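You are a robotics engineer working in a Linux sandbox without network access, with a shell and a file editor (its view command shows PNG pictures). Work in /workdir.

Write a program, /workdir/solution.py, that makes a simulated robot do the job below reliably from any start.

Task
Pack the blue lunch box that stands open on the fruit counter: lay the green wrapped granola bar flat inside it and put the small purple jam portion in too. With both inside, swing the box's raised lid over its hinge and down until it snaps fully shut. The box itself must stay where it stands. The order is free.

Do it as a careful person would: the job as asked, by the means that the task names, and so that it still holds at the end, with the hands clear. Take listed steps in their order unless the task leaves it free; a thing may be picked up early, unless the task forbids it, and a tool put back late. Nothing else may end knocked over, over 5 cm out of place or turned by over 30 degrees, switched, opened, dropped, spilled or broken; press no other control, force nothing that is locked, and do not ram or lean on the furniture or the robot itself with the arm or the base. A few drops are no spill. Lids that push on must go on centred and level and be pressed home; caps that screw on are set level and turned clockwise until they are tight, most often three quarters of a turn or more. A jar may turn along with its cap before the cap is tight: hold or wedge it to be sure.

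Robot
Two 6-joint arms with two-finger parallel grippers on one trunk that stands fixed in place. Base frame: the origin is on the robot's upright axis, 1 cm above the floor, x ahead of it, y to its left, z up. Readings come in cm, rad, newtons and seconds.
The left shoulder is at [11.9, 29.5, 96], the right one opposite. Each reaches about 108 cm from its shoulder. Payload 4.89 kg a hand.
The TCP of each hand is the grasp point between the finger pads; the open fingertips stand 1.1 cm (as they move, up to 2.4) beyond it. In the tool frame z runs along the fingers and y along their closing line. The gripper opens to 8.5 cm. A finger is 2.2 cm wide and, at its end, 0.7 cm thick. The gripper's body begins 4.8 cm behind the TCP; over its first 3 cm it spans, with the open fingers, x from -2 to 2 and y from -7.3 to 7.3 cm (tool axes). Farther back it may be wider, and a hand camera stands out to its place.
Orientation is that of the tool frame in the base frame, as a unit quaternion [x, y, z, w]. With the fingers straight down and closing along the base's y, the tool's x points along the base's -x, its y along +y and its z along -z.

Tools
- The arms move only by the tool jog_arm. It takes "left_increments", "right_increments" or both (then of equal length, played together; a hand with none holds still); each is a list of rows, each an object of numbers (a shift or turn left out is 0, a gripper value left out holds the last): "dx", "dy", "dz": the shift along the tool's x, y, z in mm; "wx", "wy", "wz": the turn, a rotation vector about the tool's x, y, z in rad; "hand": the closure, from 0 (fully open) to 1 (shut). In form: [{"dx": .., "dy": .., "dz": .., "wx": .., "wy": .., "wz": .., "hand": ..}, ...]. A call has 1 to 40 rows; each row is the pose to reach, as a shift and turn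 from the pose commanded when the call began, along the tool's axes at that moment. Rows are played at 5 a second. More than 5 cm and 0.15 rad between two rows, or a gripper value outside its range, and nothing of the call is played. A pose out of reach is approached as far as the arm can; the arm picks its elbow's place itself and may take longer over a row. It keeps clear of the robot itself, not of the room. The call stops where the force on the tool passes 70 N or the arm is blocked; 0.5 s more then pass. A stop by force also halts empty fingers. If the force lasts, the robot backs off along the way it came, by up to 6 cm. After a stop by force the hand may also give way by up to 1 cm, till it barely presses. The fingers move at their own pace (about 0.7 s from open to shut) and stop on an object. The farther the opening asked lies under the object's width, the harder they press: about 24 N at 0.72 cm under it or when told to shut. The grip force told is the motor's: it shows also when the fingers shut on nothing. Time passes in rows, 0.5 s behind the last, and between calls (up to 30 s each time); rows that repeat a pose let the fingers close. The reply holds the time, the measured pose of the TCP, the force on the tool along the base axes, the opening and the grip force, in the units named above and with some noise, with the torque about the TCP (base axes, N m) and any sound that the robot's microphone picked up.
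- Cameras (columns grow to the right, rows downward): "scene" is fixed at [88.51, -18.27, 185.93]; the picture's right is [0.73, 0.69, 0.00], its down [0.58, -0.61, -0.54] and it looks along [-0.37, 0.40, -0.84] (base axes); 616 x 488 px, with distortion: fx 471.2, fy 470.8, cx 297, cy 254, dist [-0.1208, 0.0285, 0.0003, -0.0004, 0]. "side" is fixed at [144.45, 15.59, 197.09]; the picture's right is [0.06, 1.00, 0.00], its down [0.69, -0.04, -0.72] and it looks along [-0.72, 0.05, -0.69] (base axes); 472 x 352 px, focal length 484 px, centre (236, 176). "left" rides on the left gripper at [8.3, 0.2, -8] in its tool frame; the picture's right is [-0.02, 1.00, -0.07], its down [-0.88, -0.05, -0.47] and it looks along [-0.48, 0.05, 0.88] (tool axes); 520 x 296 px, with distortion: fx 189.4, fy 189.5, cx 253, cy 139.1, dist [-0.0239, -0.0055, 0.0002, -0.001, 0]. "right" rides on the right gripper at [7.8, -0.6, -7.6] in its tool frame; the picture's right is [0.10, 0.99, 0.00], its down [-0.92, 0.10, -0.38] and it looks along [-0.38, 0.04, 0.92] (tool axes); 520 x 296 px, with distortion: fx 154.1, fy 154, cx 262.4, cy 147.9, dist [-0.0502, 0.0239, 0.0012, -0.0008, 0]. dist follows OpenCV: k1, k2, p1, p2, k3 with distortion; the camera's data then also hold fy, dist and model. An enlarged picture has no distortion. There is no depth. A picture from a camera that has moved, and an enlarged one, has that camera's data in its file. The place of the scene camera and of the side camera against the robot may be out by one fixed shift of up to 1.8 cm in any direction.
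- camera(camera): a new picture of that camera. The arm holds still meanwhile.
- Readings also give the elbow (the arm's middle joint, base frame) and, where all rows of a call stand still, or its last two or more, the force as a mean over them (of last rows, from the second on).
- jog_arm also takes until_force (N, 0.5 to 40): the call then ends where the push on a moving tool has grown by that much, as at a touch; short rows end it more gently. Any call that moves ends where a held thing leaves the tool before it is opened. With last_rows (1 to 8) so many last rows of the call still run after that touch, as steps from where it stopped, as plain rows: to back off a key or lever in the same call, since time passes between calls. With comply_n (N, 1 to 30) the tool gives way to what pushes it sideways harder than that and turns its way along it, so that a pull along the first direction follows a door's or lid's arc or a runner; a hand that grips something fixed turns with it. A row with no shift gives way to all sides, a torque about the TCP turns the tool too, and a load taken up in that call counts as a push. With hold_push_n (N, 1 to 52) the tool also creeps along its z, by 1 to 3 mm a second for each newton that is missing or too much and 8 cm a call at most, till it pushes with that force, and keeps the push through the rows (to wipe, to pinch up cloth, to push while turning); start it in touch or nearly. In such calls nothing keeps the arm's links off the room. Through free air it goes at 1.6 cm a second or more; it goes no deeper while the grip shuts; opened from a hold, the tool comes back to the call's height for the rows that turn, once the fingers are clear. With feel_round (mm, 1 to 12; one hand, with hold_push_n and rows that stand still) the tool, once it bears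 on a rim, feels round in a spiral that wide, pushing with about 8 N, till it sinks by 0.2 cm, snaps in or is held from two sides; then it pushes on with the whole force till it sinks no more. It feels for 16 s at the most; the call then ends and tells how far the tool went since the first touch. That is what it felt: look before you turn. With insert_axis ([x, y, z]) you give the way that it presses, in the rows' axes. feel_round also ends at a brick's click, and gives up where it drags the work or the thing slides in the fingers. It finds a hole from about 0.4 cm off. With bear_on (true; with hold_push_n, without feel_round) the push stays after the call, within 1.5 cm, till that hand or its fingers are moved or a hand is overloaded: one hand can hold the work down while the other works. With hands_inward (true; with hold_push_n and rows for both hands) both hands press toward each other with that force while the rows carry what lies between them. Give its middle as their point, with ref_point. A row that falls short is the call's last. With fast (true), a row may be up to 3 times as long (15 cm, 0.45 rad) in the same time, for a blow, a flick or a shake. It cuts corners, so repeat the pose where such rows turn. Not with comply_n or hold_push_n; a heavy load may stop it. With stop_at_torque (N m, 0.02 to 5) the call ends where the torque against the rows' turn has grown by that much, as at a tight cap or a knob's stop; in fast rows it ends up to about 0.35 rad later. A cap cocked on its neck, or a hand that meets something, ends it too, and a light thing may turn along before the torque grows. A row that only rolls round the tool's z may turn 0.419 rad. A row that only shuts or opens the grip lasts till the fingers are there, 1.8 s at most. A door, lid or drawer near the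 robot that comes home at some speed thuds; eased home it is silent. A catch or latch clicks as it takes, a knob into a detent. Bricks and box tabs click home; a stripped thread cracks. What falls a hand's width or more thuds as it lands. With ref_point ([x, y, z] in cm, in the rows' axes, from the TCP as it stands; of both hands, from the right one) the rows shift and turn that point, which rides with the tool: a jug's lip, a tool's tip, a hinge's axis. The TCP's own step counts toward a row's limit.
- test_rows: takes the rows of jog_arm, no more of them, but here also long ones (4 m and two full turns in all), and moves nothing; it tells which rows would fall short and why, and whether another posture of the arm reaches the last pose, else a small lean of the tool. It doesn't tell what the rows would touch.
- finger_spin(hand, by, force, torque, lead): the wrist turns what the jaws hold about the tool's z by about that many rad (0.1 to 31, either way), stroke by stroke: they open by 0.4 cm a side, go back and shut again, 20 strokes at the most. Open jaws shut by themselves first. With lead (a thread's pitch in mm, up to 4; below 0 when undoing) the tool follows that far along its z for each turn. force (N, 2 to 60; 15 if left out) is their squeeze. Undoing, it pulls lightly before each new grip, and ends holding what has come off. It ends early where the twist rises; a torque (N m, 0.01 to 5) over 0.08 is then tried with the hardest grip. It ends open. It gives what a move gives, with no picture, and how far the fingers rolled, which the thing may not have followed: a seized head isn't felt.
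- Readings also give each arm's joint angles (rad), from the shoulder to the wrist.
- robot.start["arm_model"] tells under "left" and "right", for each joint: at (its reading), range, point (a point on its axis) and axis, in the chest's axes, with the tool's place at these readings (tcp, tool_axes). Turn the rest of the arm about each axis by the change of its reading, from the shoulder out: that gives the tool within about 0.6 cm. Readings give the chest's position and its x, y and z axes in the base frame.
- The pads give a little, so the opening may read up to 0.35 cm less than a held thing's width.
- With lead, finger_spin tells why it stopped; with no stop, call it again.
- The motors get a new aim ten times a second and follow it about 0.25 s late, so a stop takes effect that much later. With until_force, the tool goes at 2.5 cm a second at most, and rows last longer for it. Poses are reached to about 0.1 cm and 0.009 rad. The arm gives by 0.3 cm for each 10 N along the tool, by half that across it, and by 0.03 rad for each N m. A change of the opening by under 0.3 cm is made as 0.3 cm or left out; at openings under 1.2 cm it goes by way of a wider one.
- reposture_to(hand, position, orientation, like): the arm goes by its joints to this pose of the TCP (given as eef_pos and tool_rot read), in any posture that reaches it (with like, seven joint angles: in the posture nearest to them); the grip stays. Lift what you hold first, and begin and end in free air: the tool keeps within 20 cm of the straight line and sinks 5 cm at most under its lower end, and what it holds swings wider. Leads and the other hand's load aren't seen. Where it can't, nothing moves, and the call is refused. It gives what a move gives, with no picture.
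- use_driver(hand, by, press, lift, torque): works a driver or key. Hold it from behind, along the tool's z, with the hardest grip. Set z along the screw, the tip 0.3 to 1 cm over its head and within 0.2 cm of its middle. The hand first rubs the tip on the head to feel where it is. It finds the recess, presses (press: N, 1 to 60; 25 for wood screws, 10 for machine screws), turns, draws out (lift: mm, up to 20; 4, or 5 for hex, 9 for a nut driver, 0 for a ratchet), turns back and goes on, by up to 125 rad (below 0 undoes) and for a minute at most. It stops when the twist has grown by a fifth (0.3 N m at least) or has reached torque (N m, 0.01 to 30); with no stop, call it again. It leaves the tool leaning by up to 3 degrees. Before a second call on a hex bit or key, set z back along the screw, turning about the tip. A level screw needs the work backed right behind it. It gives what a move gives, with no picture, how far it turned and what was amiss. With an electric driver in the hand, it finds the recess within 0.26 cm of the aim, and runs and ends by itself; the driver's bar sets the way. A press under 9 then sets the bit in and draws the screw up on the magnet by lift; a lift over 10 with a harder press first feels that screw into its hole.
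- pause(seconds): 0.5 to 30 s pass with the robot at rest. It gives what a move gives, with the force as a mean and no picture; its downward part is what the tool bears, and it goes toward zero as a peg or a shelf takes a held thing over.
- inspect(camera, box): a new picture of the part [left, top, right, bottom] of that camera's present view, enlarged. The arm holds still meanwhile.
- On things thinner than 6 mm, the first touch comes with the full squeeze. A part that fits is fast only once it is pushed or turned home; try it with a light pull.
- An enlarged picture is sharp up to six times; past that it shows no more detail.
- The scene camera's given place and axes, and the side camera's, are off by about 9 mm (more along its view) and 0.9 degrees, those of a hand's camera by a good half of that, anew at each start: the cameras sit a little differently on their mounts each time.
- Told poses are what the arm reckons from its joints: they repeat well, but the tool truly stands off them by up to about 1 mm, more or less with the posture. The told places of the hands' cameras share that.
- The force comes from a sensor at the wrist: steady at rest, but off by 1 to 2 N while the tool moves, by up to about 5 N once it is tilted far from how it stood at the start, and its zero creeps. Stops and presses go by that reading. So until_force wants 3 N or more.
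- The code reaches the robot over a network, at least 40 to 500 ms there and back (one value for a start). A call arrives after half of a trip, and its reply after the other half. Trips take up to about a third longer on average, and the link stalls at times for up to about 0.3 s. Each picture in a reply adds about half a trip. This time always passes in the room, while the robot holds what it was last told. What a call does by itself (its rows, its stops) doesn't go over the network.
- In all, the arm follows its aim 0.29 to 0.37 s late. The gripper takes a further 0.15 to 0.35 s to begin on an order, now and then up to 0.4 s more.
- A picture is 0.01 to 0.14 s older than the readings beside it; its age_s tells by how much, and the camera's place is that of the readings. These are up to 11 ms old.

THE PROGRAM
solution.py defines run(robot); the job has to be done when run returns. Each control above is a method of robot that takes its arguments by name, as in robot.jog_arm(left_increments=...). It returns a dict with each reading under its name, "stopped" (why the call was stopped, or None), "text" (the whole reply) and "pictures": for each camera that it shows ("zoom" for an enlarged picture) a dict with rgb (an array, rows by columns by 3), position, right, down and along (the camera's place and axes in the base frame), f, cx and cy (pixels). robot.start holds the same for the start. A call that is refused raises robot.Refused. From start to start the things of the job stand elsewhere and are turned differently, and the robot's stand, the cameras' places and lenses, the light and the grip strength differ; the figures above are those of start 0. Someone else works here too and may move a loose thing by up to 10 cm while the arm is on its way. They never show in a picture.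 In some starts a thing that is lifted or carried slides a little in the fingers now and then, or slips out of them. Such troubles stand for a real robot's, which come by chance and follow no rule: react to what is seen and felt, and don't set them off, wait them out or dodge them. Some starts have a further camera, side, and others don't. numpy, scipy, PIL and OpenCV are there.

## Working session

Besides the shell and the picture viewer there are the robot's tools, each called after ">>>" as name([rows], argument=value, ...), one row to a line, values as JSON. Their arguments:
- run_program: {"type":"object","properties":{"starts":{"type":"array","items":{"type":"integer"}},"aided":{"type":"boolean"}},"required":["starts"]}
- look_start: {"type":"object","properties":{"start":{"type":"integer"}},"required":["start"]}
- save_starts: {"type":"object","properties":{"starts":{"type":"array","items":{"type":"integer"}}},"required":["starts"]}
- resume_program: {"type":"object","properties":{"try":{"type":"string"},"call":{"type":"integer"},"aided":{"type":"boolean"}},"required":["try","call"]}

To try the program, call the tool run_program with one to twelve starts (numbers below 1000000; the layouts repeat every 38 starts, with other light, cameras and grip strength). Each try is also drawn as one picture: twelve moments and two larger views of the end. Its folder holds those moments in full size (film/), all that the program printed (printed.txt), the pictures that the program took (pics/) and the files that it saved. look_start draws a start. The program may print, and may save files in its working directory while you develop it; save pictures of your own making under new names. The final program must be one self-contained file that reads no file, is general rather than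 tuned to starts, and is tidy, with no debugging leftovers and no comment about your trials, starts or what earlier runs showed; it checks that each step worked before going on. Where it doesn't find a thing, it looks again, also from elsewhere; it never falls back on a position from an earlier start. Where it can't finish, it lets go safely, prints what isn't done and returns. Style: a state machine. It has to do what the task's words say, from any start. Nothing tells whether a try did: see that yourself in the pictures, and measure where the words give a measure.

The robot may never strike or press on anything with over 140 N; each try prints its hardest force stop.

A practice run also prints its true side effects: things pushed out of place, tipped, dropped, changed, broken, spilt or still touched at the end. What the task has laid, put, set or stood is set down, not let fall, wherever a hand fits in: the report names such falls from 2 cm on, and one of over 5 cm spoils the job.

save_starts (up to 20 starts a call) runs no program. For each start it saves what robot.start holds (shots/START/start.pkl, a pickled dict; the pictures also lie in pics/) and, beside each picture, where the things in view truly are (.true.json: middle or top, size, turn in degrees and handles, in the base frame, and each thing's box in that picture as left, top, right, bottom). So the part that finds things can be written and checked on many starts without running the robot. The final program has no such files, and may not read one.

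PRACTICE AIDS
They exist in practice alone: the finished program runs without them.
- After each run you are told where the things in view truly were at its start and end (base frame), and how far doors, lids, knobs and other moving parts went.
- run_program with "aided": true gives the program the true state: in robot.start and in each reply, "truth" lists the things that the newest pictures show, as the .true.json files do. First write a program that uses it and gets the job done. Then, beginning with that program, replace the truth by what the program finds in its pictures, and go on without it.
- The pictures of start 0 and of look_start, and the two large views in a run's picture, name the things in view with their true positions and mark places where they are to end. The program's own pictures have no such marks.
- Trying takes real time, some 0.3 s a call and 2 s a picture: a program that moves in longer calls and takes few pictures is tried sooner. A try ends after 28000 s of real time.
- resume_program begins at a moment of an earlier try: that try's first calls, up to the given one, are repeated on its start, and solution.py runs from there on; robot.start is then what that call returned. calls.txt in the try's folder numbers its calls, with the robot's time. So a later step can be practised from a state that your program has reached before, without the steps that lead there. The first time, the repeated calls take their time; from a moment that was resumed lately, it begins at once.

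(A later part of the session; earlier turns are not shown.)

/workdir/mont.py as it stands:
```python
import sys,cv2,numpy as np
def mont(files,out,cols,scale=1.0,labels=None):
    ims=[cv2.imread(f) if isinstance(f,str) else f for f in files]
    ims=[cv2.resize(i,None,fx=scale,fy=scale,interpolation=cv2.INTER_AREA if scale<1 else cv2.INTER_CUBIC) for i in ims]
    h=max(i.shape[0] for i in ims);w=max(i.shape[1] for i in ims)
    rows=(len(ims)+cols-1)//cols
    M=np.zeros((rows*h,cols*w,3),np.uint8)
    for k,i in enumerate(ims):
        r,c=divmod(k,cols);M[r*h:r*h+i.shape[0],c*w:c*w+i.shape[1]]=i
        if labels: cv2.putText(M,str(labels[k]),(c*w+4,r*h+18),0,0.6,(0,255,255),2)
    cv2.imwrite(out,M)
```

View /workdir/v/scene0.png

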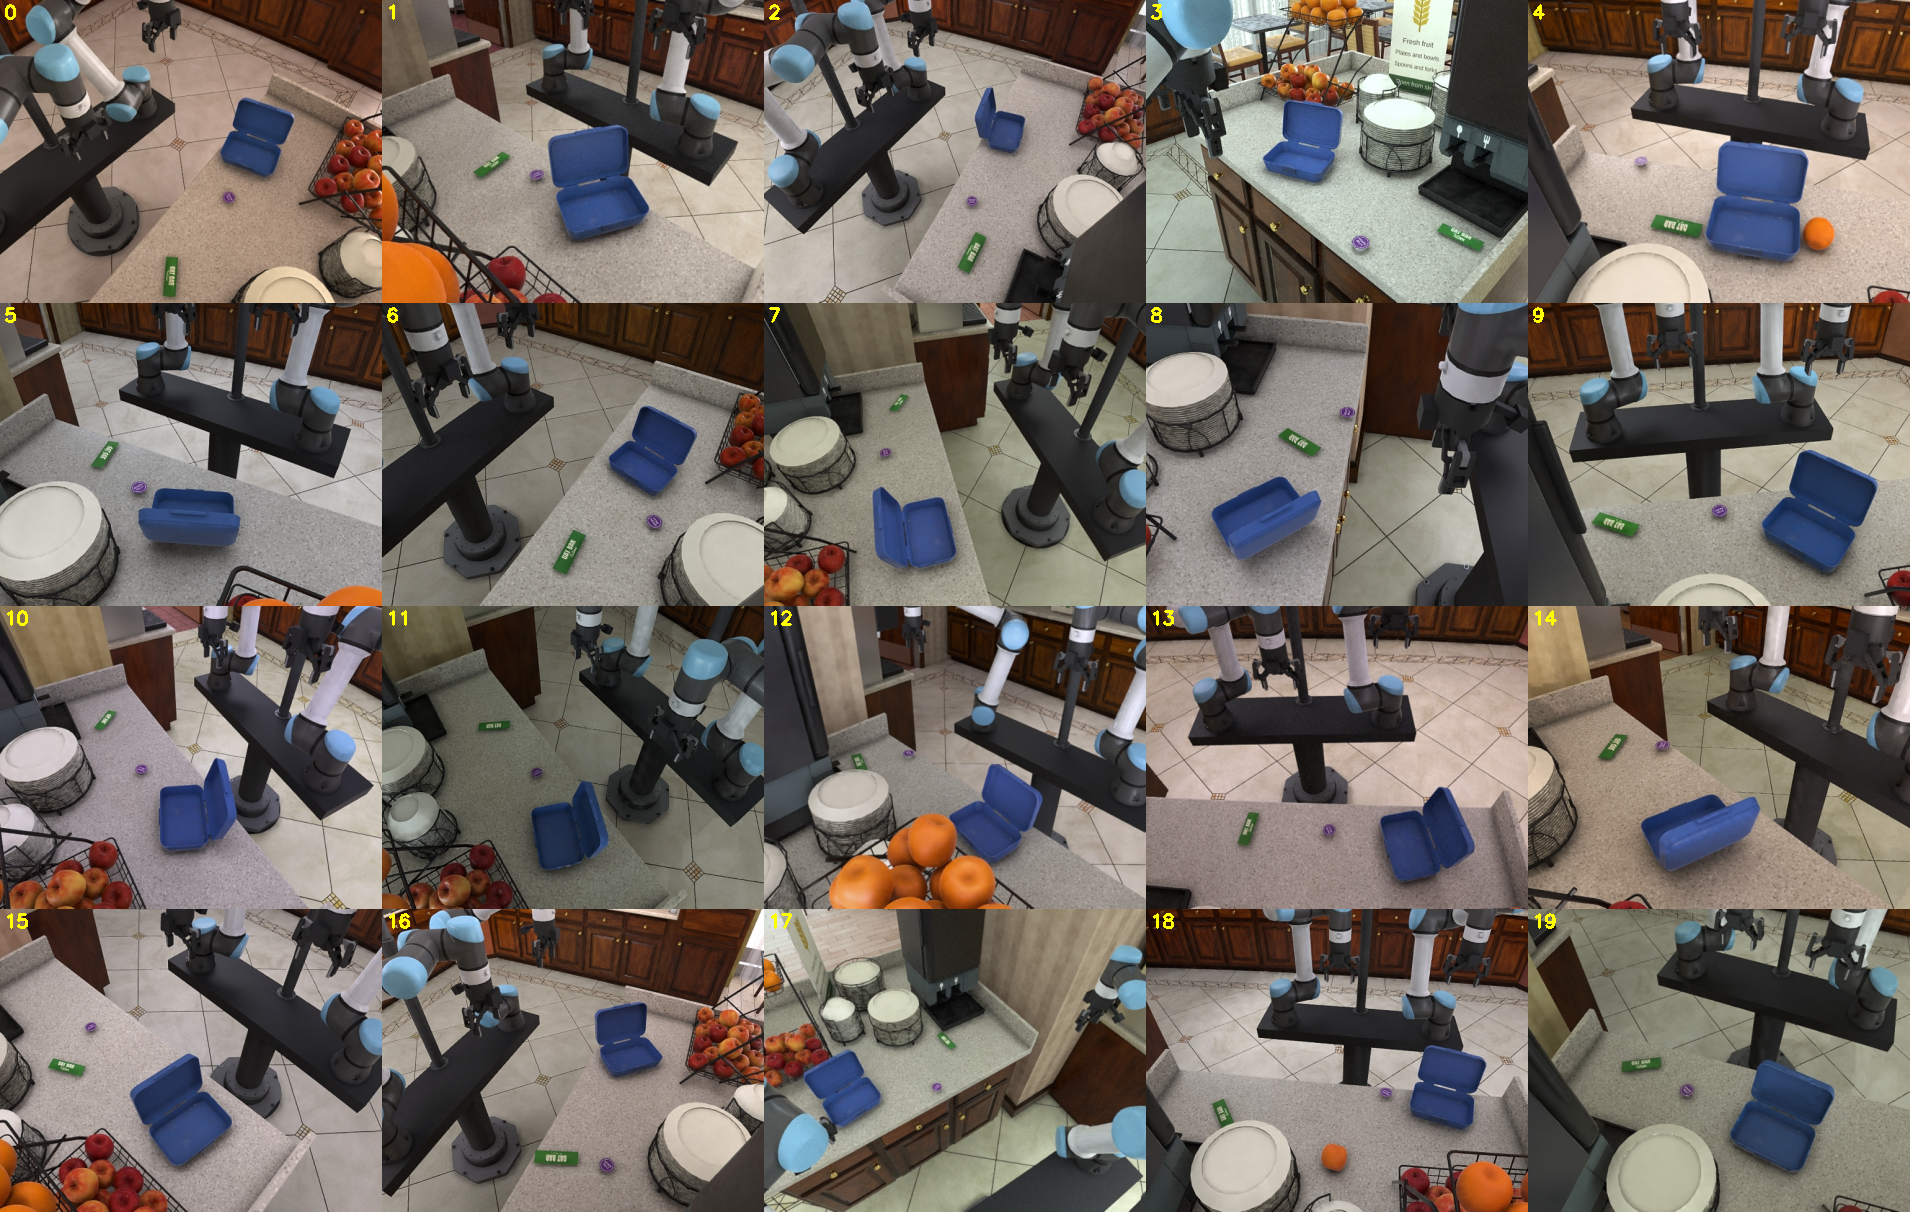

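View /workdir/v/scene1.png

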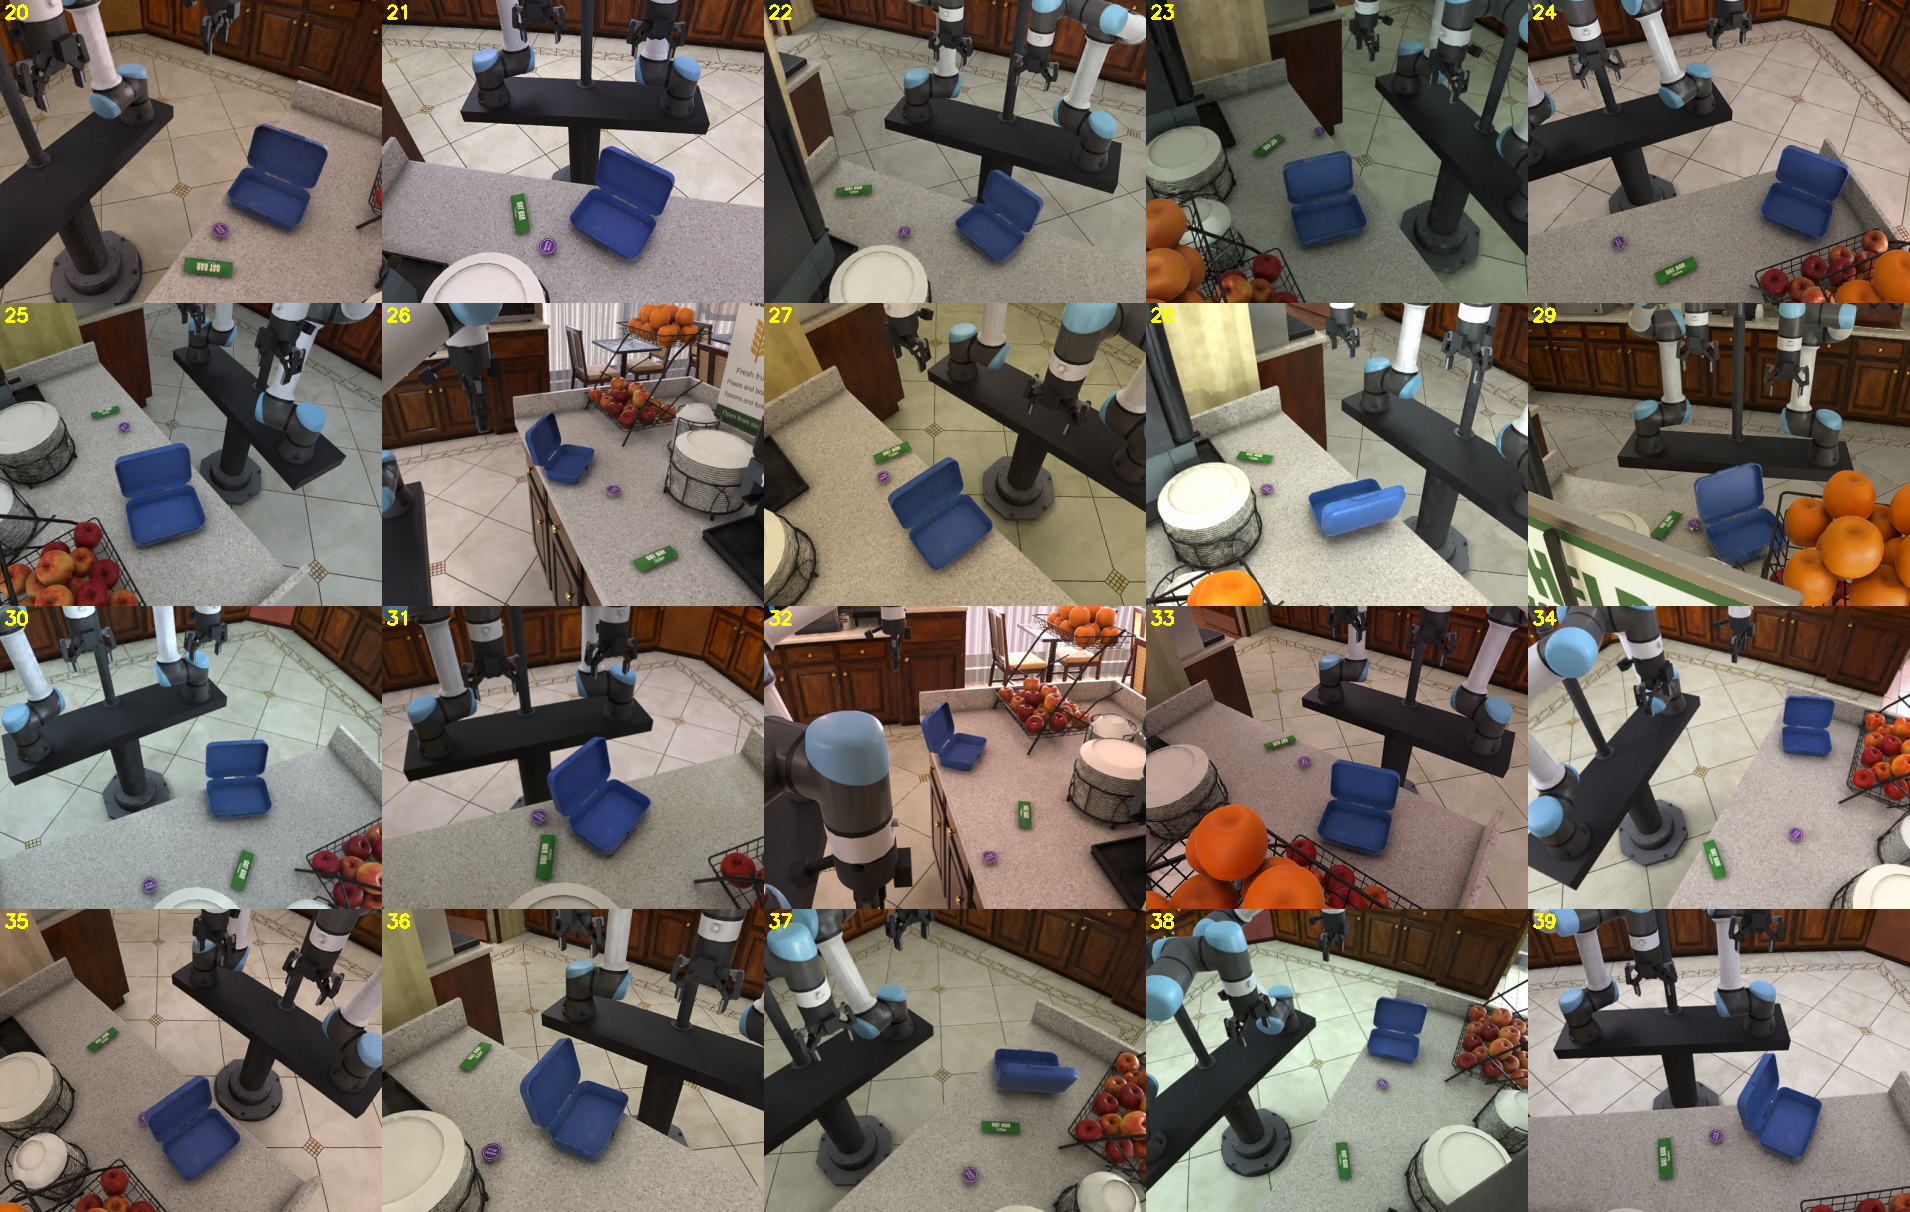

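```bash
cd /workdir && python3 -c "
from mont import *
ss=list(range(0,40,2))
mont([f'shots/{s}/pics/000_side.png' for s in ss],f'v/side.png',5,0.8,ss)
ss=list(range(0,40,2))
mont([f'shots/{s}/pics/000_right.png' for s in ss],f'v/right.png',4,0.9,ss)
import pickle
for s in range(40):
    d=pickle.load(open(f'shots/{s}/start.pkl','rb'))
    P=d['pictures']
    print(s,d['left_eef_pos'],d['left_tool_rot'],d['right_eef_pos'],d['right_tool_rot'],[ (c,P[c]['rgb'].shape[:2],P[c]['f']) for c in P], d['chest position'])
"
```

```text
0 [28.58, 37.88, 129.49] [-0.001, 1.0, 0.0, 0.0] [38.84, -0.62, 121.94] [0.002, 1.0, 0.001, 0.0] [('scene', (488, 616), 471.2), ('right', (296, 520), 154.1), ('left', (296, 520), 189.4), ('side', (352, 472), 483.6)] [0.01, 0.01, 96.01]
1 [39.57, 39.68, 130.28] [0.0, 1.0, 0.0, -0.001] [38.6, 3.87, 129.93] [0.0, 1.0, 0.0, 0.0] [('scene', (488, 616), 483.8), ('right', (296, 520), 130.8), ('left', (296, 520), 217.2), ('side', (352, 472), 413.8)] [-0.01, -0.0, 96.02]
2 [33.72, 19.18, 130.47] [0.0, 1.0, 0.0, 0.0] [37.64, -9.43, 127.28] [0.0, 1.0, 0.002, 0.0] [('scene', (488, 616), 406.1), ('right', (296, 520), 100.0), ('left', (296, 520), 124.4), ('side', (352, 472), 361.4)] [0.01, 0.01, 96.0]
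3 [36.37, 13.58, 129.25] [0.0, 1.0, 0.0, 0.0] [34.07, -18.49, 132.72] [-0.001, 1.0, 0.0, 0.0] [('scene', (488, 616), 590.2), ('right', (296, 520), 153.5), ('left', (296, 520), 112.6), ('side', (352, 472), 346.6)] [0.02, -0.01, 95.98]
4 [42.04, 21.95, 127.98] [-0.001, 1.0, 0.0, 0.0] [45.14, -14.71, 124.45] [-0.001, 1.0, -0.001, 0.001] [('scene', (488, 616), 507.2), ('right', (296, 520), 155.5), ('left', (296, 520), 152.3), ('side', (352, 472), 483.6)] [-0.01, -0.01, 96.02]
5 [38.52, 27.67, 133.91] [0.0, 1.0, 0.0, 0.0] [38.59, -3.92, 128.22] [0.0, 1.0, 0.0, 0.0] [('scene', (488, 616), 503.4), ('right', (296, 520), 153.7), ('left', (296, 520), 143.1), ('side', (352, 472), 369.5)] [-0.01, -0.01, 95.99]
6 [33.97, 18.83, 129.77] [0.0, 1.0, 0.0, 0.0] [37.28, -10.96, 126.95] [0.0, 1.0, 0.002, 0.0] [('scene', (488, 616), 492.1), ('right', (296, 520), 165.3), ('left', (296, 520), 128.6), ('side', (352, 472), 378.6)] [-0.0, -0.01, 96.01]
7 [32.66, 21.06, 130.76] [0.0, 1.0, 0.0, 0.0] [38.45, -5.0, 125.95] [0.001, 1.0, 0.0, 0.001] [('scene', (488, 616), 433.3), ('right', (296, 520), 101.4), ('left', (296, 520), 162.5), ('side', (352, 472), 483.6)] [0.0, 0.02, 96.01]
8 [42.31, 21.37, 127.27] [0.001, 1.0, 0.0, 0.0] [37.6, -9.8, 129.31] [0.0, 1.0, 0.001, 0.001] [('scene', (488, 616), 610.6), ('right', (296, 520), 136.4), ('left', (296, 520), 153.3), ('side', (352, 472), 466.8)] [0.01, -0.0, 95.99]
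9 [46.2, 31.69, 123.78] [-0.001, 1.0, -0.001, -0.001] [37.53, -9.9, 123.79] [0.0, 1.0, 0.0, 0.0] [('scene', (488, 616), 586.3), ('right', (296, 520), 214.5), ('left', (296, 520), 133.8), ('side', (352, 472), 483.6)] [-0.03, 0.0, 96.01]
10 [31.92, 35.15, 132.83] [-0.001, 1.0, -0.001, -0.001] [38.78, 1.84, 122.67] [0.0, 1.0, 0.001, 0.001] [('scene', (488, 616), 431.6), ('right', (296, 520), 164.7), ('left', (296, 520), 107.5), ('side', (352, 472), 483.6)] [-0.01, 0.0, 96.0]
11 [48.9, 27.44, 122.93] [0.0, 1.0, 0.0, 0.0] [45.56, -13.45, 122.93] [-0.001, 1.0, 0.0, 0.001] [('scene', (488, 616), 453.2), ('right', (296, 520), 174.8), ('left', (296, 520), 122.7), ('side', (352, 472), 474.9)] [-0.01, -0.0, 96.0]
12 [33.76, 19.13, 132.8] [-0.001, 1.0, 0.0, 0.0] [37.47, -60.6, 127.5] [0.001, 1.0, 0.002, 0.0] [('scene', (488, 616), 568.8), ('right', (296, 520), 130.6), ('left', (296, 520), 133.8), ('side', (352, 472), 353.8)] [0.01, -0.01, 96.0]
13 [31.46, 35.51, 135.92] [0.0, 1.0, 0.0, 0.0] [38.71, 0.86, 126.29] [0.0, 1.0, 0.0, 0.0] [('scene', (488, 616), 494.9), ('right', (296, 520), 104.3), ('left', (296, 520), 119.5), ('side', (352, 472), 363.0)] [0.01, 0.01, 95.99]
14 [47.43, 29.85, 125.04] [0.0, 1.0, 0.0, 0.0] [44.89, -15.36, 122.37] [0.001, 1.0, 0.001, 0.0] [('scene', (488, 616), 519.2), ('right', (296, 520), 122.5), ('left', (296, 520), 103.0), ('side', (352, 472), 443.6)] [-0.02, -0.01, 95.99]
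15 [32.53, 21.19, 131.21] [0.0, 1.0, 0.0, 0.0] [45.52, -13.31, 122.36] [0.001, 1.0, 0.0, 0.0] [('scene', (488, 616), 490.8), ('right', (296, 520), 102.9), ('left', (296, 520), 149.8), ('side', (352, 472), 330.8)] [0.02, -0.01, 96.0]
16 [38.08, 28.28, 129.49] [0.0, 1.0, 0.0, 0.0] [37.88, -8.4, 125.01] [0.001, 1.0, 0.001, 0.001] [('scene', (488, 616), 448.5), ('right', (296, 520), 134.6), ('left', (296, 520), 117.8), ('side', (352, 472), 364.0)] [-0.01, -0.01, 95.99]
17 [43.56, 46.28, 128.41] [-0.001, 1.0, 0.0, 0.0] [42.01, -50.9, 124.14] [-0.001, 1.0, 0.0, -0.001] [('scene', (488, 616), 414.1), ('right', (296, 520), 147.0), ('left', (296, 520), 211.0), ('side', (352, 472), 299.6)] [-0.02, -0.0, 95.99]
18 [43.66, 35.14, 128.97] [0.0, 1.0, 0.0, 0.001] [38.03, -7.38, 123.75] [0.0, 1.0, 0.0, 0.0] [('scene', (488, 616), 468.6), ('right', (296, 520), 117.8), ('left', (296, 520), 157.2), ('side', (352, 472), 332.6)] [0.01, -0.01, 96.0]
19 [42.9, 20.2, 125.33] [0.0, 1.0, 0.0, 0.001] [37.96, -7.9, 123.18] [0.0, 1.0, 0.0, 0.0] [('scene', (488, 616), 517.7), ('right', (296, 520), 117.3), ('left', (296, 520), 241.7), ('side', (352, 472), 404.8)] [0.01, -0.01, 96.01]
20 [47.11, 30.44, 126.95] [-0.001, 1.0, 0.0, 0.0] [36.59, -12.98, 132.29] [0.0, 1.0, 0.0, -0.001] [('scene', (488, 616), 532.4), ('right', (296, 520), 131.1), ('left', (296, 520), 100.9), ('side', (352, 472), 378.2)] [0.01, 0.01, 96.0]
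21 [42.58, 20.87, 126.47] [0.0, 1.0, 0.0, 0.0] [37.43, -10.21, 127.26] [0.001, 1.0, 0.001, 0.001] [('scene', (488, 616), 506.1), ('right', (296, 520), 200.2), ('left', (296, 520), 139.5), ('side', (352, 472), 423.7)] [0.01, -0.0, 95.98]
22 [36.06, 14.27, 129.25] [0.0, 1.0, 0.0, 0.0] [36.38, -13.54, 131.51] [0.0, 1.0, 0.0, 0.0] [('scene', (488, 616), 616.7), ('right', (296, 520), 159.4), ('left', (296, 520), 192.4), ('side', (352, 472), 347.1)] [-0.01, -0.01, 96.0]
23 [40.85, 24.06, 129.31] [0.001, 1.0, 0.001, 0.0] [45.67, -12.69, 122.96] [-0.001, 1.0, 0.0, 0.002] [('scene', (488, 616), 622.8), ('right', (296, 520), 206.8), ('left', (296, 520), 105.4), ('side', (352, 472), 483.6)] [0.01, -0.01, 96.0]
24 [37.44, 41.7, 131.45] [0.0, 1.0, 0.0, 0.0] [38.84, -0.1, 129.31] [0.0, 1.0, 0.0, 0.0] [('scene', (488, 616), 505.3), ('right', (296, 520), 158.8), ('left', (296, 520), 133.8), ('side', (352, 472), 483.6)] [0.01, 0.01, 96.01]
25 [35.24, 43.59, 130.83] [-0.001, 1.0, 0.0, 0.0] [38.38, 5.61, 127.3] [-0.001, 1.0, 0.001, 0.001] [('scene', (488, 616), 451.7), ('right', (296, 520), 124.2), ('left', (296, 520), 116.6), ('side', (352, 472), 483.6)] [0.01, 0.0, 96.01]
26 [39.23, 26.64, 128.25] [0.0, 1.0, 0.0, 0.0] [37.87, -8.25, 130.72] [-0.001, 1.0, 0.002, 0.001] [('scene', (488, 616), 511.1), ('right', (296, 520), 168.0), ('left', (296, 520), 125.7), ('side', (352, 472), 450.7)] [-0.01, -0.01, 96.0]
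27 [44.69, 16.01, 123.3] [-0.001, 1.0, 0.0, -0.001] [50.64, -24.01, 123.4] [0.0, 1.0, 0.0, 0.0] [('scene', (488, 616), 488.7), ('right', (296, 520), 149.8), ('left', (296, 520), 120.6), ('side', (352, 472), 478.3)] [0.0, 0.0, 96.01]
28 [33.29, 19.8, 132.34] [0.003, 1.0, 0.0, 0.0] [42.93, -20.13, 126.56] [0.0, 1.0, 0.001, 0.0] [('scene', (488, 616), 622.8), ('right', (296, 520), 179.2), ('left', (296, 520), 129.8), ('side', (352, 472), 483.6)] [0.01, 0.0, 96.0]
29 [42.91, 20.15, 126.47] [-0.002, 1.0, 0.0, 0.0] [37.53, -10.05, 132.07] [0.001, 1.0, 0.002, 0.001] [('scene', (488, 616), 622.8), ('right', (296, 520), 170.9), ('left', (296, 520), 133.5), ('side', (352, 472), 483.6)] [0.0, 0.0, 96.01]
30 [40.87, 24.14, 126.77] [-0.001, 1.0, -0.001, 0.001] [37.22, -11.01, 131.9] [0.001, 1.0, 0.002, 0.001] [('scene', (488, 616), 474.9), ('right', (296, 520), 125.9), ('left', (296, 520), 110.6), ('side', (352, 472), 351.0)] [0.01, -0.01, 96.01]
31 [43.91, 18.02, 123.55] [0.0, 1.0, 0.0, 0.0] [45.38, -13.82, 123.57] [0.0, 1.0, 0.0, 0.0] [('scene', (488, 616), 497.4), ('right', (296, 520), 138.2), ('left', (296, 520), 184.0), ('side', (352, 472), 483.6)] [-0.01, 0.01, 96.01]
32 [44.2, 44.2, 128.76] [0.0, 1.0, 0.0, 0.0] [43.19, -48.34, 122.33] [0.002, 1.0, -0.001, -0.002] [('scene', (488, 616), 607.2), ('right', (296, 520), 121.7), ('left', (296, 520), 127.9), ('side', (352, 472), 465.1)] [0.01, -0.01, 95.99]
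33 [35.88, 14.81, 128.27] [0.0, 1.0, 0.0, 0.0] [36.03, -14.47, 129.42] [0.0, 1.0, 0.0, 0.0] [('scene', (488, 616), 450.9), ('right', (296, 520), 114.6), ('left', (296, 520), 120.0), ('side', (352, 472), 483.6)] [0.01, 0.03, 96.0]
34 [46.47, 31.34, 124.74] [0.0, 1.0, 0.0, 0.0] [37.48, -10.19, 130.77] [0.0, 1.0, 0.002, 0.0] [('scene', (488, 616), 450.7), ('right', (296, 520), 163.3), ('left', (296, 520), 167.8), ('side', (352, 472), 425.6)] [-0.0, -0.0, 96.01]
35 [34.17, 18.4, 131.17] [-0.001, 1.0, 0.0, 0.0] [37.3, -10.78, 128.3] [0.0, 1.0, 0.001, 0.0] [('scene', (488, 616), 466.3), ('right', (296, 520), 126.5), ('left', (296, 520), 199.3), ('side', (352, 472), 349.6)] [0.0, -0.0, 96.0]
36 [45.59, 13.12, 122.15] [0.0, 1.0, 0.0, 0.0] [42.92, -20.18, 125.77] [0.0, 1.0, 0.002, -0.002] [('scene', (488, 616), 538.3), ('right', (296, 520), 102.0), ('left', (296, 520), 174.6), ('side', (352, 472), 483.6)] [0.01, -0.0, 96.0]
37 [32.89, 34.16, 137.56] [0.001, 1.0, 0.0, 0.0] [38.77, 1.81, 124.84] [0.0, 1.0, 0.0, 0.0] [('scene', (488, 616), 488.4), ('right', (296, 520), 131.3), ('left', (296, 520), 138.7), ('side', (352, 472), 343.1)] [-0.01, 0.02, 96.01]
38 [37.29, 41.85, 129.89] [0.0, 1.0, 0.0, 0.0] [38.82, -0.64, 125.0] [0.0, 1.0, 0.0, -0.001] [('scene', (488, 616), 430.3), ('right', (296, 520), 212.9), ('left', (296, 520), 136.2), ('side', (352, 472), 430.3)] [-0.0, 0.0, 96.0]
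39 [34.66, 32.36, 135.33] [0.0, 1.0, 0.0, 0.0] [38.72, 2.5, 124.47] [0.0, 1.0, 0.0, 0.0] [('scene', (488, 616), 495.2), ('right', (296, 520), 110.8), ('left', (296, 520), 112.1), ('side', (352, 472), 377.0)] [0.01, 0.01, 96.01]
```

View /workdir/v/side.png

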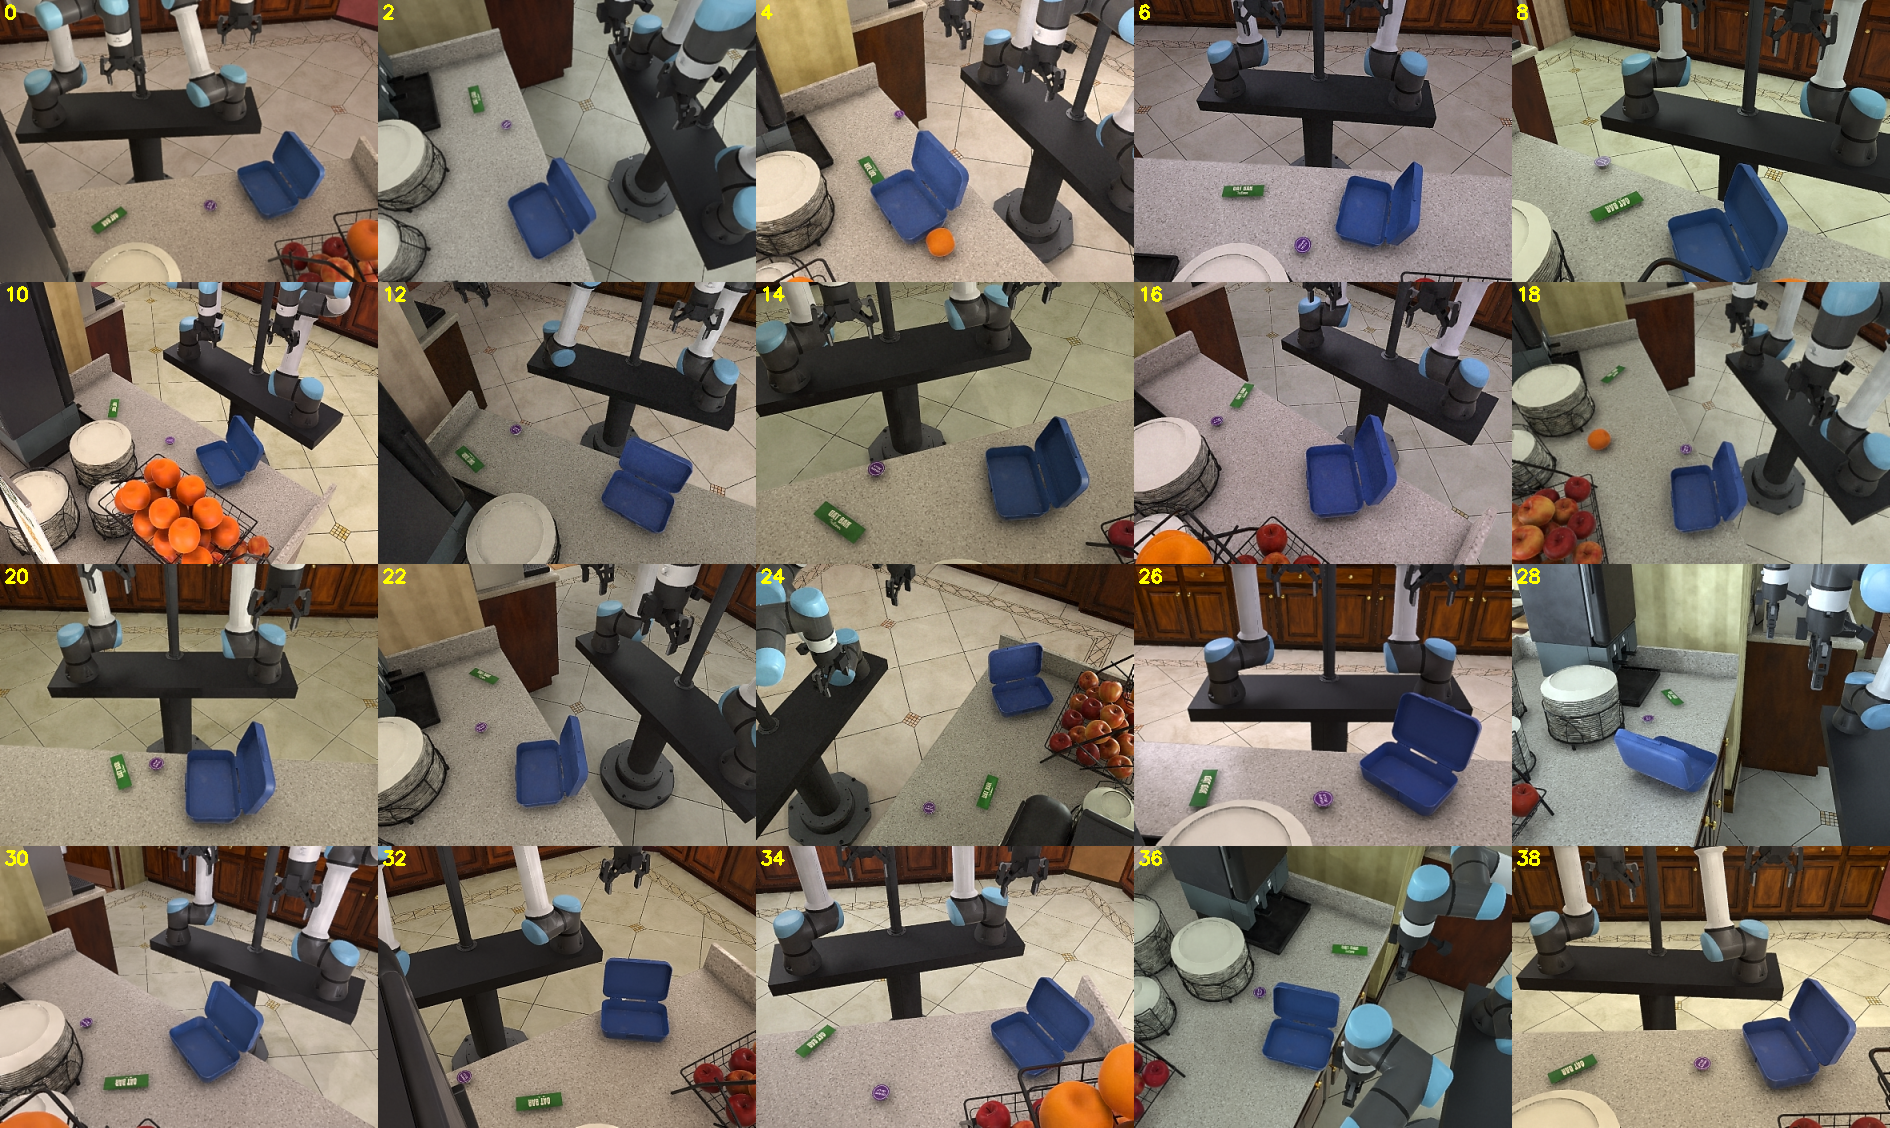

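```bash
cd /workdir && cat > util.py <<'E'
import json,pickle,glob,os,numpy as np,cv2
from mont import mont
def load(s):
    d=pickle.load(open(f'shots/{s}/start.pkl','rb'))
    T={}
    for f in glob.glob(f'shots/{s}/pics/*.true.json'):
        for t in json.load(open(f))['things']: T.setdefault(t['name'],{}).update(t)
    return d,T
def proj(p,X):
    D=np.asarray(X,float)-p['position']
    z=D@p['along'];x=D@p['right']/z;y=D@p['down']/z
    if 'dist' in p:
        k1,k2,p1,p2,k3=p['dist'];r=x*x+y*y;g=1+k1*r+k2*r*r+k3*r**3
        x,y=x*g+2*p1*x*y+p2*(r+2*x*x),y*g+p1*(r+2*y*y)+2*p2*x*y
    return np.stack([p['f']*x+p['cx'],p.get('fy',p['f'])*y+p['cy']],-1)
def ortho(p,z,res=3):
    xs=np.arange(135,40,-1/res);ys=np.arange(85,-75,-1/res)
    X,Y=np.meshgrid(xs,ys,indexing='ij')
    uv=proj(p,np.stack([X,Y,np.full_like(X,z)],-1)).astype(np.float32)
    return cv2.remap(p['rgb'][...,::-1],uv[...,0],uv[...,1],cv2.INTER_LINEAR)
E
python3 -c "
from util import *
ims=[];ss=[0,2,3,4,7,8,12,15,17,18,24,25,26,30,32,34,36,37,10,13]
for s in ss:
    d,T=load(s);z=T['granola bar']['foot_top_z'][0]
    a=ortho(d['pictures']['scene'],z);b=ortho(d['pictures']['side'],z)
    m=(a.sum(2)==0);a[m]=b[m]
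    for x in range(40,140,20): cv2.line(a,(0,(135-x)*3),(15,(135-x)*3),(0,255,0),1)
    for y in range(-60,90,20): cv2.line(a,((85-y)*3,270),((85-y)*3,285),(0,255,0) if y else (0,0,255),2)
    for by in (42,-42): cv2.circle(a,((85-by)*3,(135-6)*3),88*3,(255,255,0),1)
    ims.append(a)
mont(ims,'v/ortho.png',4,1,ss)
"
```

```text
(no output)
```

View /workdir/v/ortho.png

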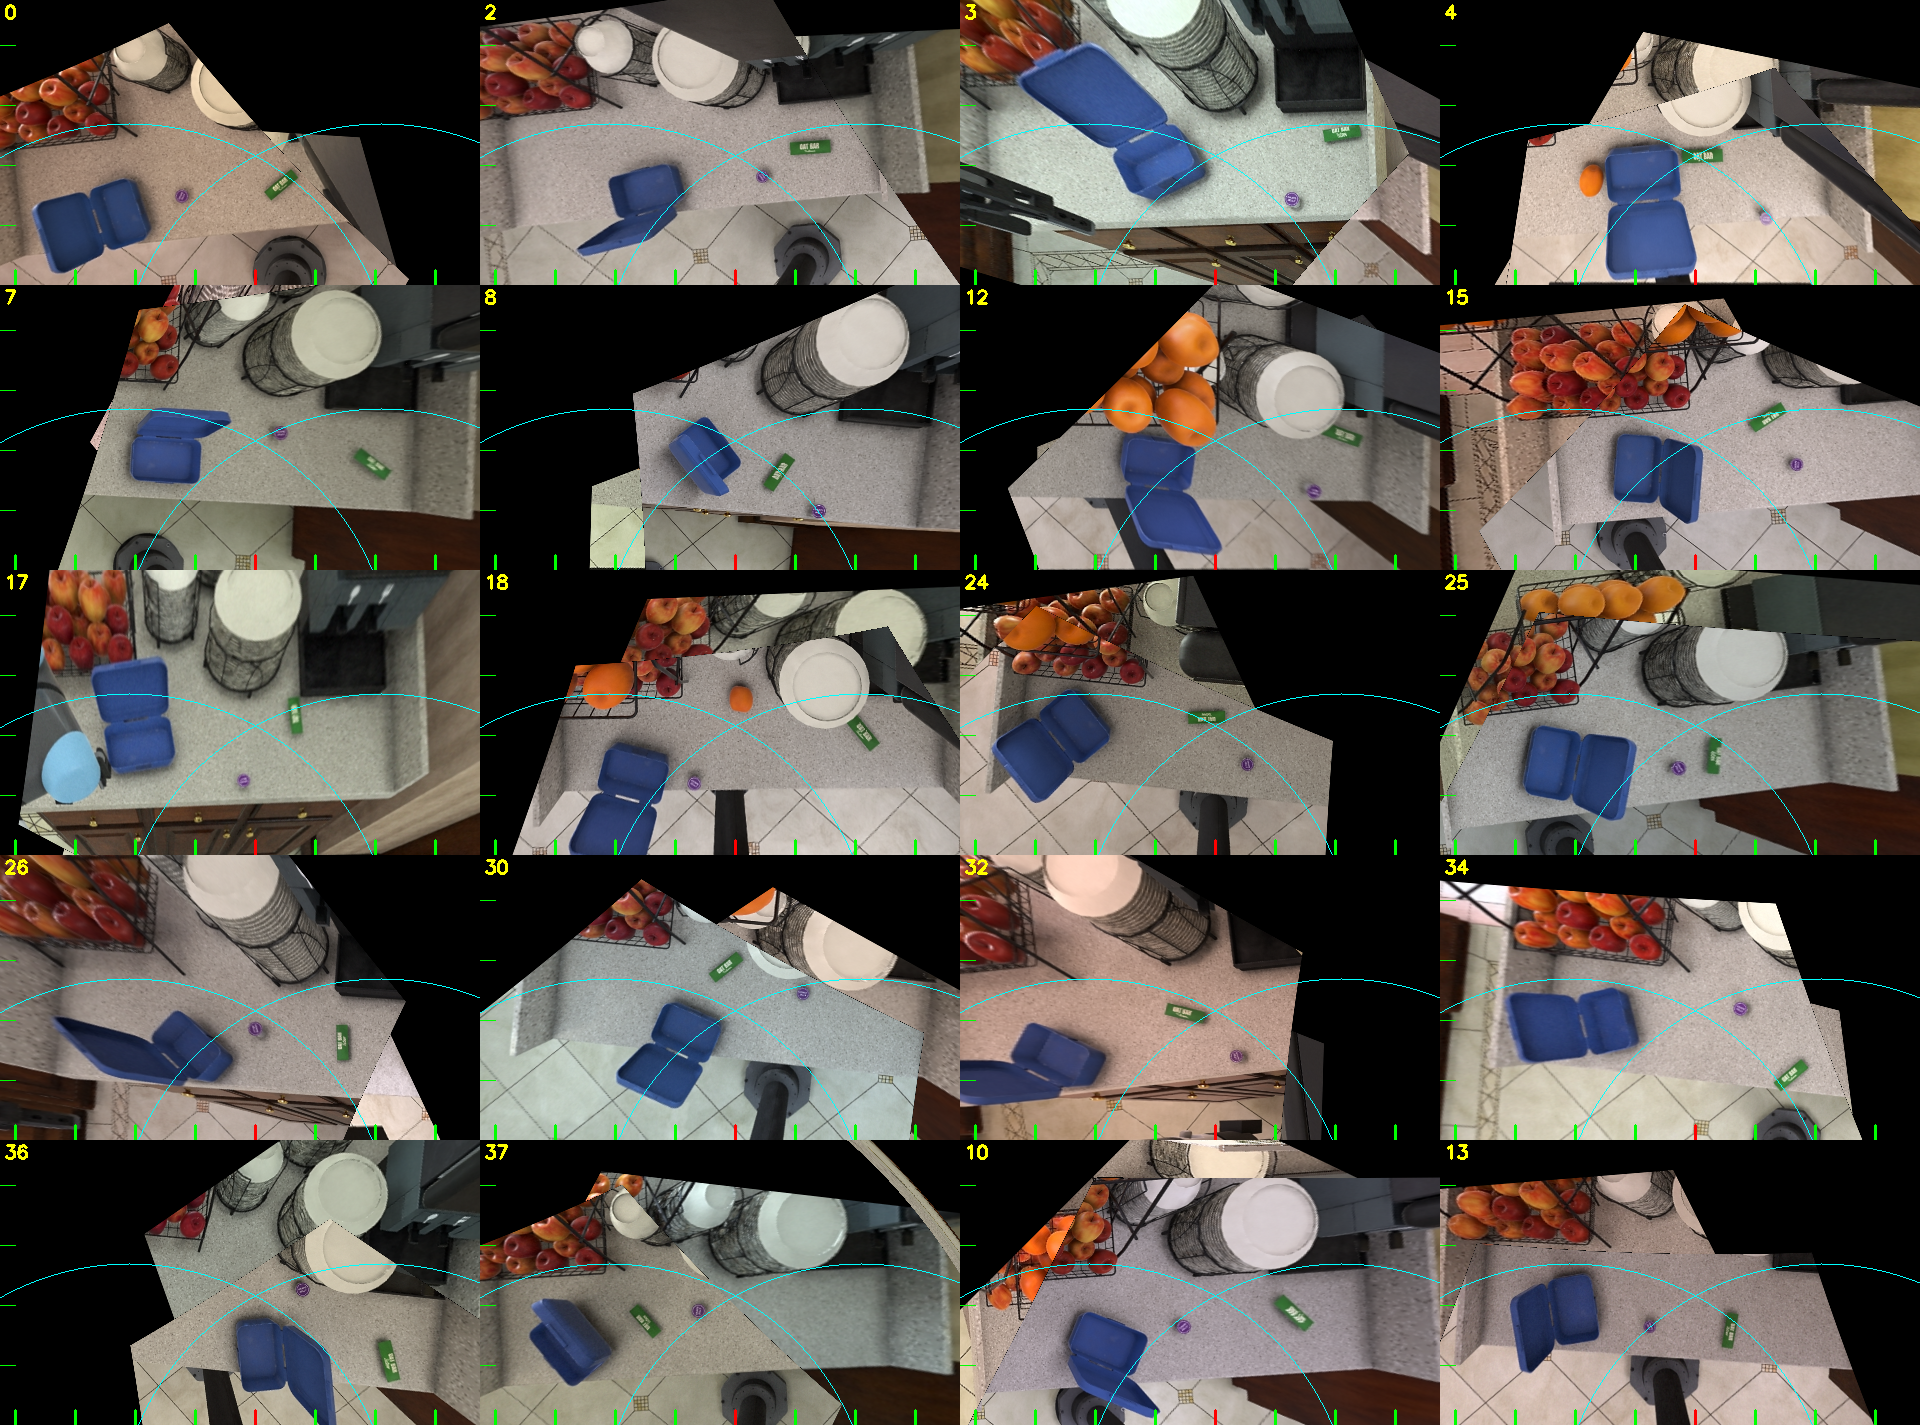

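```bash
cd /workdir && cat > base0.py <<'E'
import numpy as np, cv2, pickle
from scipy.spatial.transform import Rotation as Rot

def rot(axis, a):
    return Rot.from_rotvec(np.asarray(axis, float) * a).as_matrix()
DOWN = np.diag([-1.0, 1.0, -1.0])
def orient(yaw, pitch=0.0):
    return rot([0,0,1], yaw) @ DOWN @ rot([0,1,0], pitch)

class H:
    def __init__(s, robot): s.r=robot; s.last=robot.start; s.n=0
    def pose(s, h): return np.array(s.last[h+'_eef_pos']), Rot.from_quat(s.last[h+'_tool_rot']).as_matrix()
    def play(s, h, poses, **kw):
        for i in range(0,len(poses),40):
            p0,R0=s.pose(h); rows=[]
            for p,R,g in poses[i:i+40]:
                d=R0.T@(p-p0)*10; w=Rot.from_matrix(R0.T@R).as_rotvec()
                row=dict(dx=d[0],dy=d[1],dz=d[2],wx=w[0],wy=w[1],wz=w[2])
                if g is not None: row['hand']=g
                rows.append({k:float(v) for k,v in row.items()})
            s.last=s.r.jog_arm(**{h+'_increments':rows},**kw)
            if s.last['stopped']: print('STOP',s.last['stopped']); break
        return s.last
    def go(s,h,p,R=None,g=None,step=4.0,**kw):
        p0,R0=s.pose(h); p=np.array(p,float); R=R0 if R is None else R
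        w=Rot.from_matrix(R0.T@R).as_rotvec()
        n=int(max(np.linalg.norm(p-p0)/step,np.linalg.norm(w)/0.13))+1
        return s.play(h,[(p0+(p-p0)*t,R0@rot(w,t),g) for t in np.arange(1,n+1)/n],**kw)
    def save(s,name,rep):
        pickle.dump(rep,open(name+'.pkl','wb'))
def proj(p,X):
    D=np.asarray(X,float)-p['position']
    z=D@p['along'];x=D@p['right']/z;y=D@p['down']/z
    if 'dist' in p:
        k1,k2,p1,p2,k3=p['dist'];r=x*x+y*y;g=1+k1*r+k2*r*r+k3*r**3
        x,y=x*g+2*p1*x*y+p2*(r+2*x*x),y*g+p1*(r+2*y*y)+2*p2*x*y
    return np.stack([p['f']*x+p['cx'],p.get('fy',p['f'])*y+p['cy']],-1)
def zoom(h,cam,c,rad,name):
    rep=h.r.camera(camera=cam); p=rep['pictures'][cam]
    uv=proj(p,c); r=rad*p['f']/np.linalg.norm(np.array(c)-p['position'])
    H_,W_=p['rgb'].shape[:2]
    box=[int(max(0,uv[0]-r)),int(max(0,uv[1]-r)),int(min(W_,uv[0]+r)),int(min(H_,uv[1]+r))]
    try:
        z=h.r.inspect(camera=cam,box=box)
    except h.r.Refused as e:
        print('refused',e); return
    z['full']=p; z['box']=box
    h.save(name,z); return z
E
cat base0.py > solution.py; cat >> solution.py <<'E'
def run(robot):
    h=H(robot)
    T={t['name']:t for t in robot.start['truth']['things']} if isinstance(robot.start['truth'],dict) else {t['name']:t for t in robot.start['truth']}
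    print(robot.start['truth'])
    c=np.array(T['lunch box']['top']); yaw=np.radians(T['lunch box']['yaw'])
    z=zoom(h,'scene',c+[0,3,8],18,'a_scene'); print(z['text']); print({k:(v if k!='rgb' else v.shape) for k,v in z['pictures']['zoom'].items()})
    zoom(h,'side',c+[0,3,8],18,'a_side')
    r=h.go('right',[40,-35,125]); print(r['text']); print(r.keys(), r['pictures'].keys())
    u=np.array([np.cos(yaw),np.sin(yaw),0]); v=np.array([-u[1],u[0],0])
    h.go('left',c-u*10+[0,0,22],orient(yaw))
    z=zoom(h,'left',c+[0,3,8],20,'a_l1'); print(z['text']); print({k:(v if k!='rgb' else v.shape) for k,v in z['pictures']['zoom'].items()})
    h.go('left',c+u*8+[0,0,25],orient(yaw))
    zoom(h,'left',c+[0,3,8],20,'a_l2')
    h.go('left',c-v*12+[0,0,25],orient(yaw+np.pi/2))
    h.go('left',c-v*12+[0,0,15],orient(yaw+np.pi/2))
    zoom(h,'left',c+[0,3,8],20,'a_l3')
    p,R=h.pose('left')
    zoom(h,'side',p+[0,0,10],20,'a_g1'); zoom(h,'scene',p+[0,0,10],20,'a_g2')
    h.go('left',p,g=0.5); r=robot.pause(seconds=1); print(r['text'])
    zoom(h,'scene',p+[0,0,4],10,'a_g3')
    h.go('left',p,g=1.0); r=robot.pause(seconds=1); print(r['text'])
    zoom(h,'scene',p+[0,0,4],10,'a_g4'); zoom(h,'side',p+[0,0,4],10,'a_g5')
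    j=np.array(T['jam portion']['centre'])
    h.go('left',j+[-4,0,6],orient(0),g=0)
    zoom(h,'left',j,5,'a_jam')
    h.go('left',[40,35,125])
    b=np.array(T['granola bar']['centre'])
    h.go('right',b+[-4,0,6],orient(0),g=0)
    zoom(h,'right',b,9,'a_bar')
    h.go('left',c-u*26+[0,0,25],orient(yaw,-0.5))
    h.go('left',c-u*22+v*5+[0,0,6],orient(yaw,-0.5))
    zoom(h,'left',c+[0,3,8],20,'a_l4')
E
```

```text
(no output)
```

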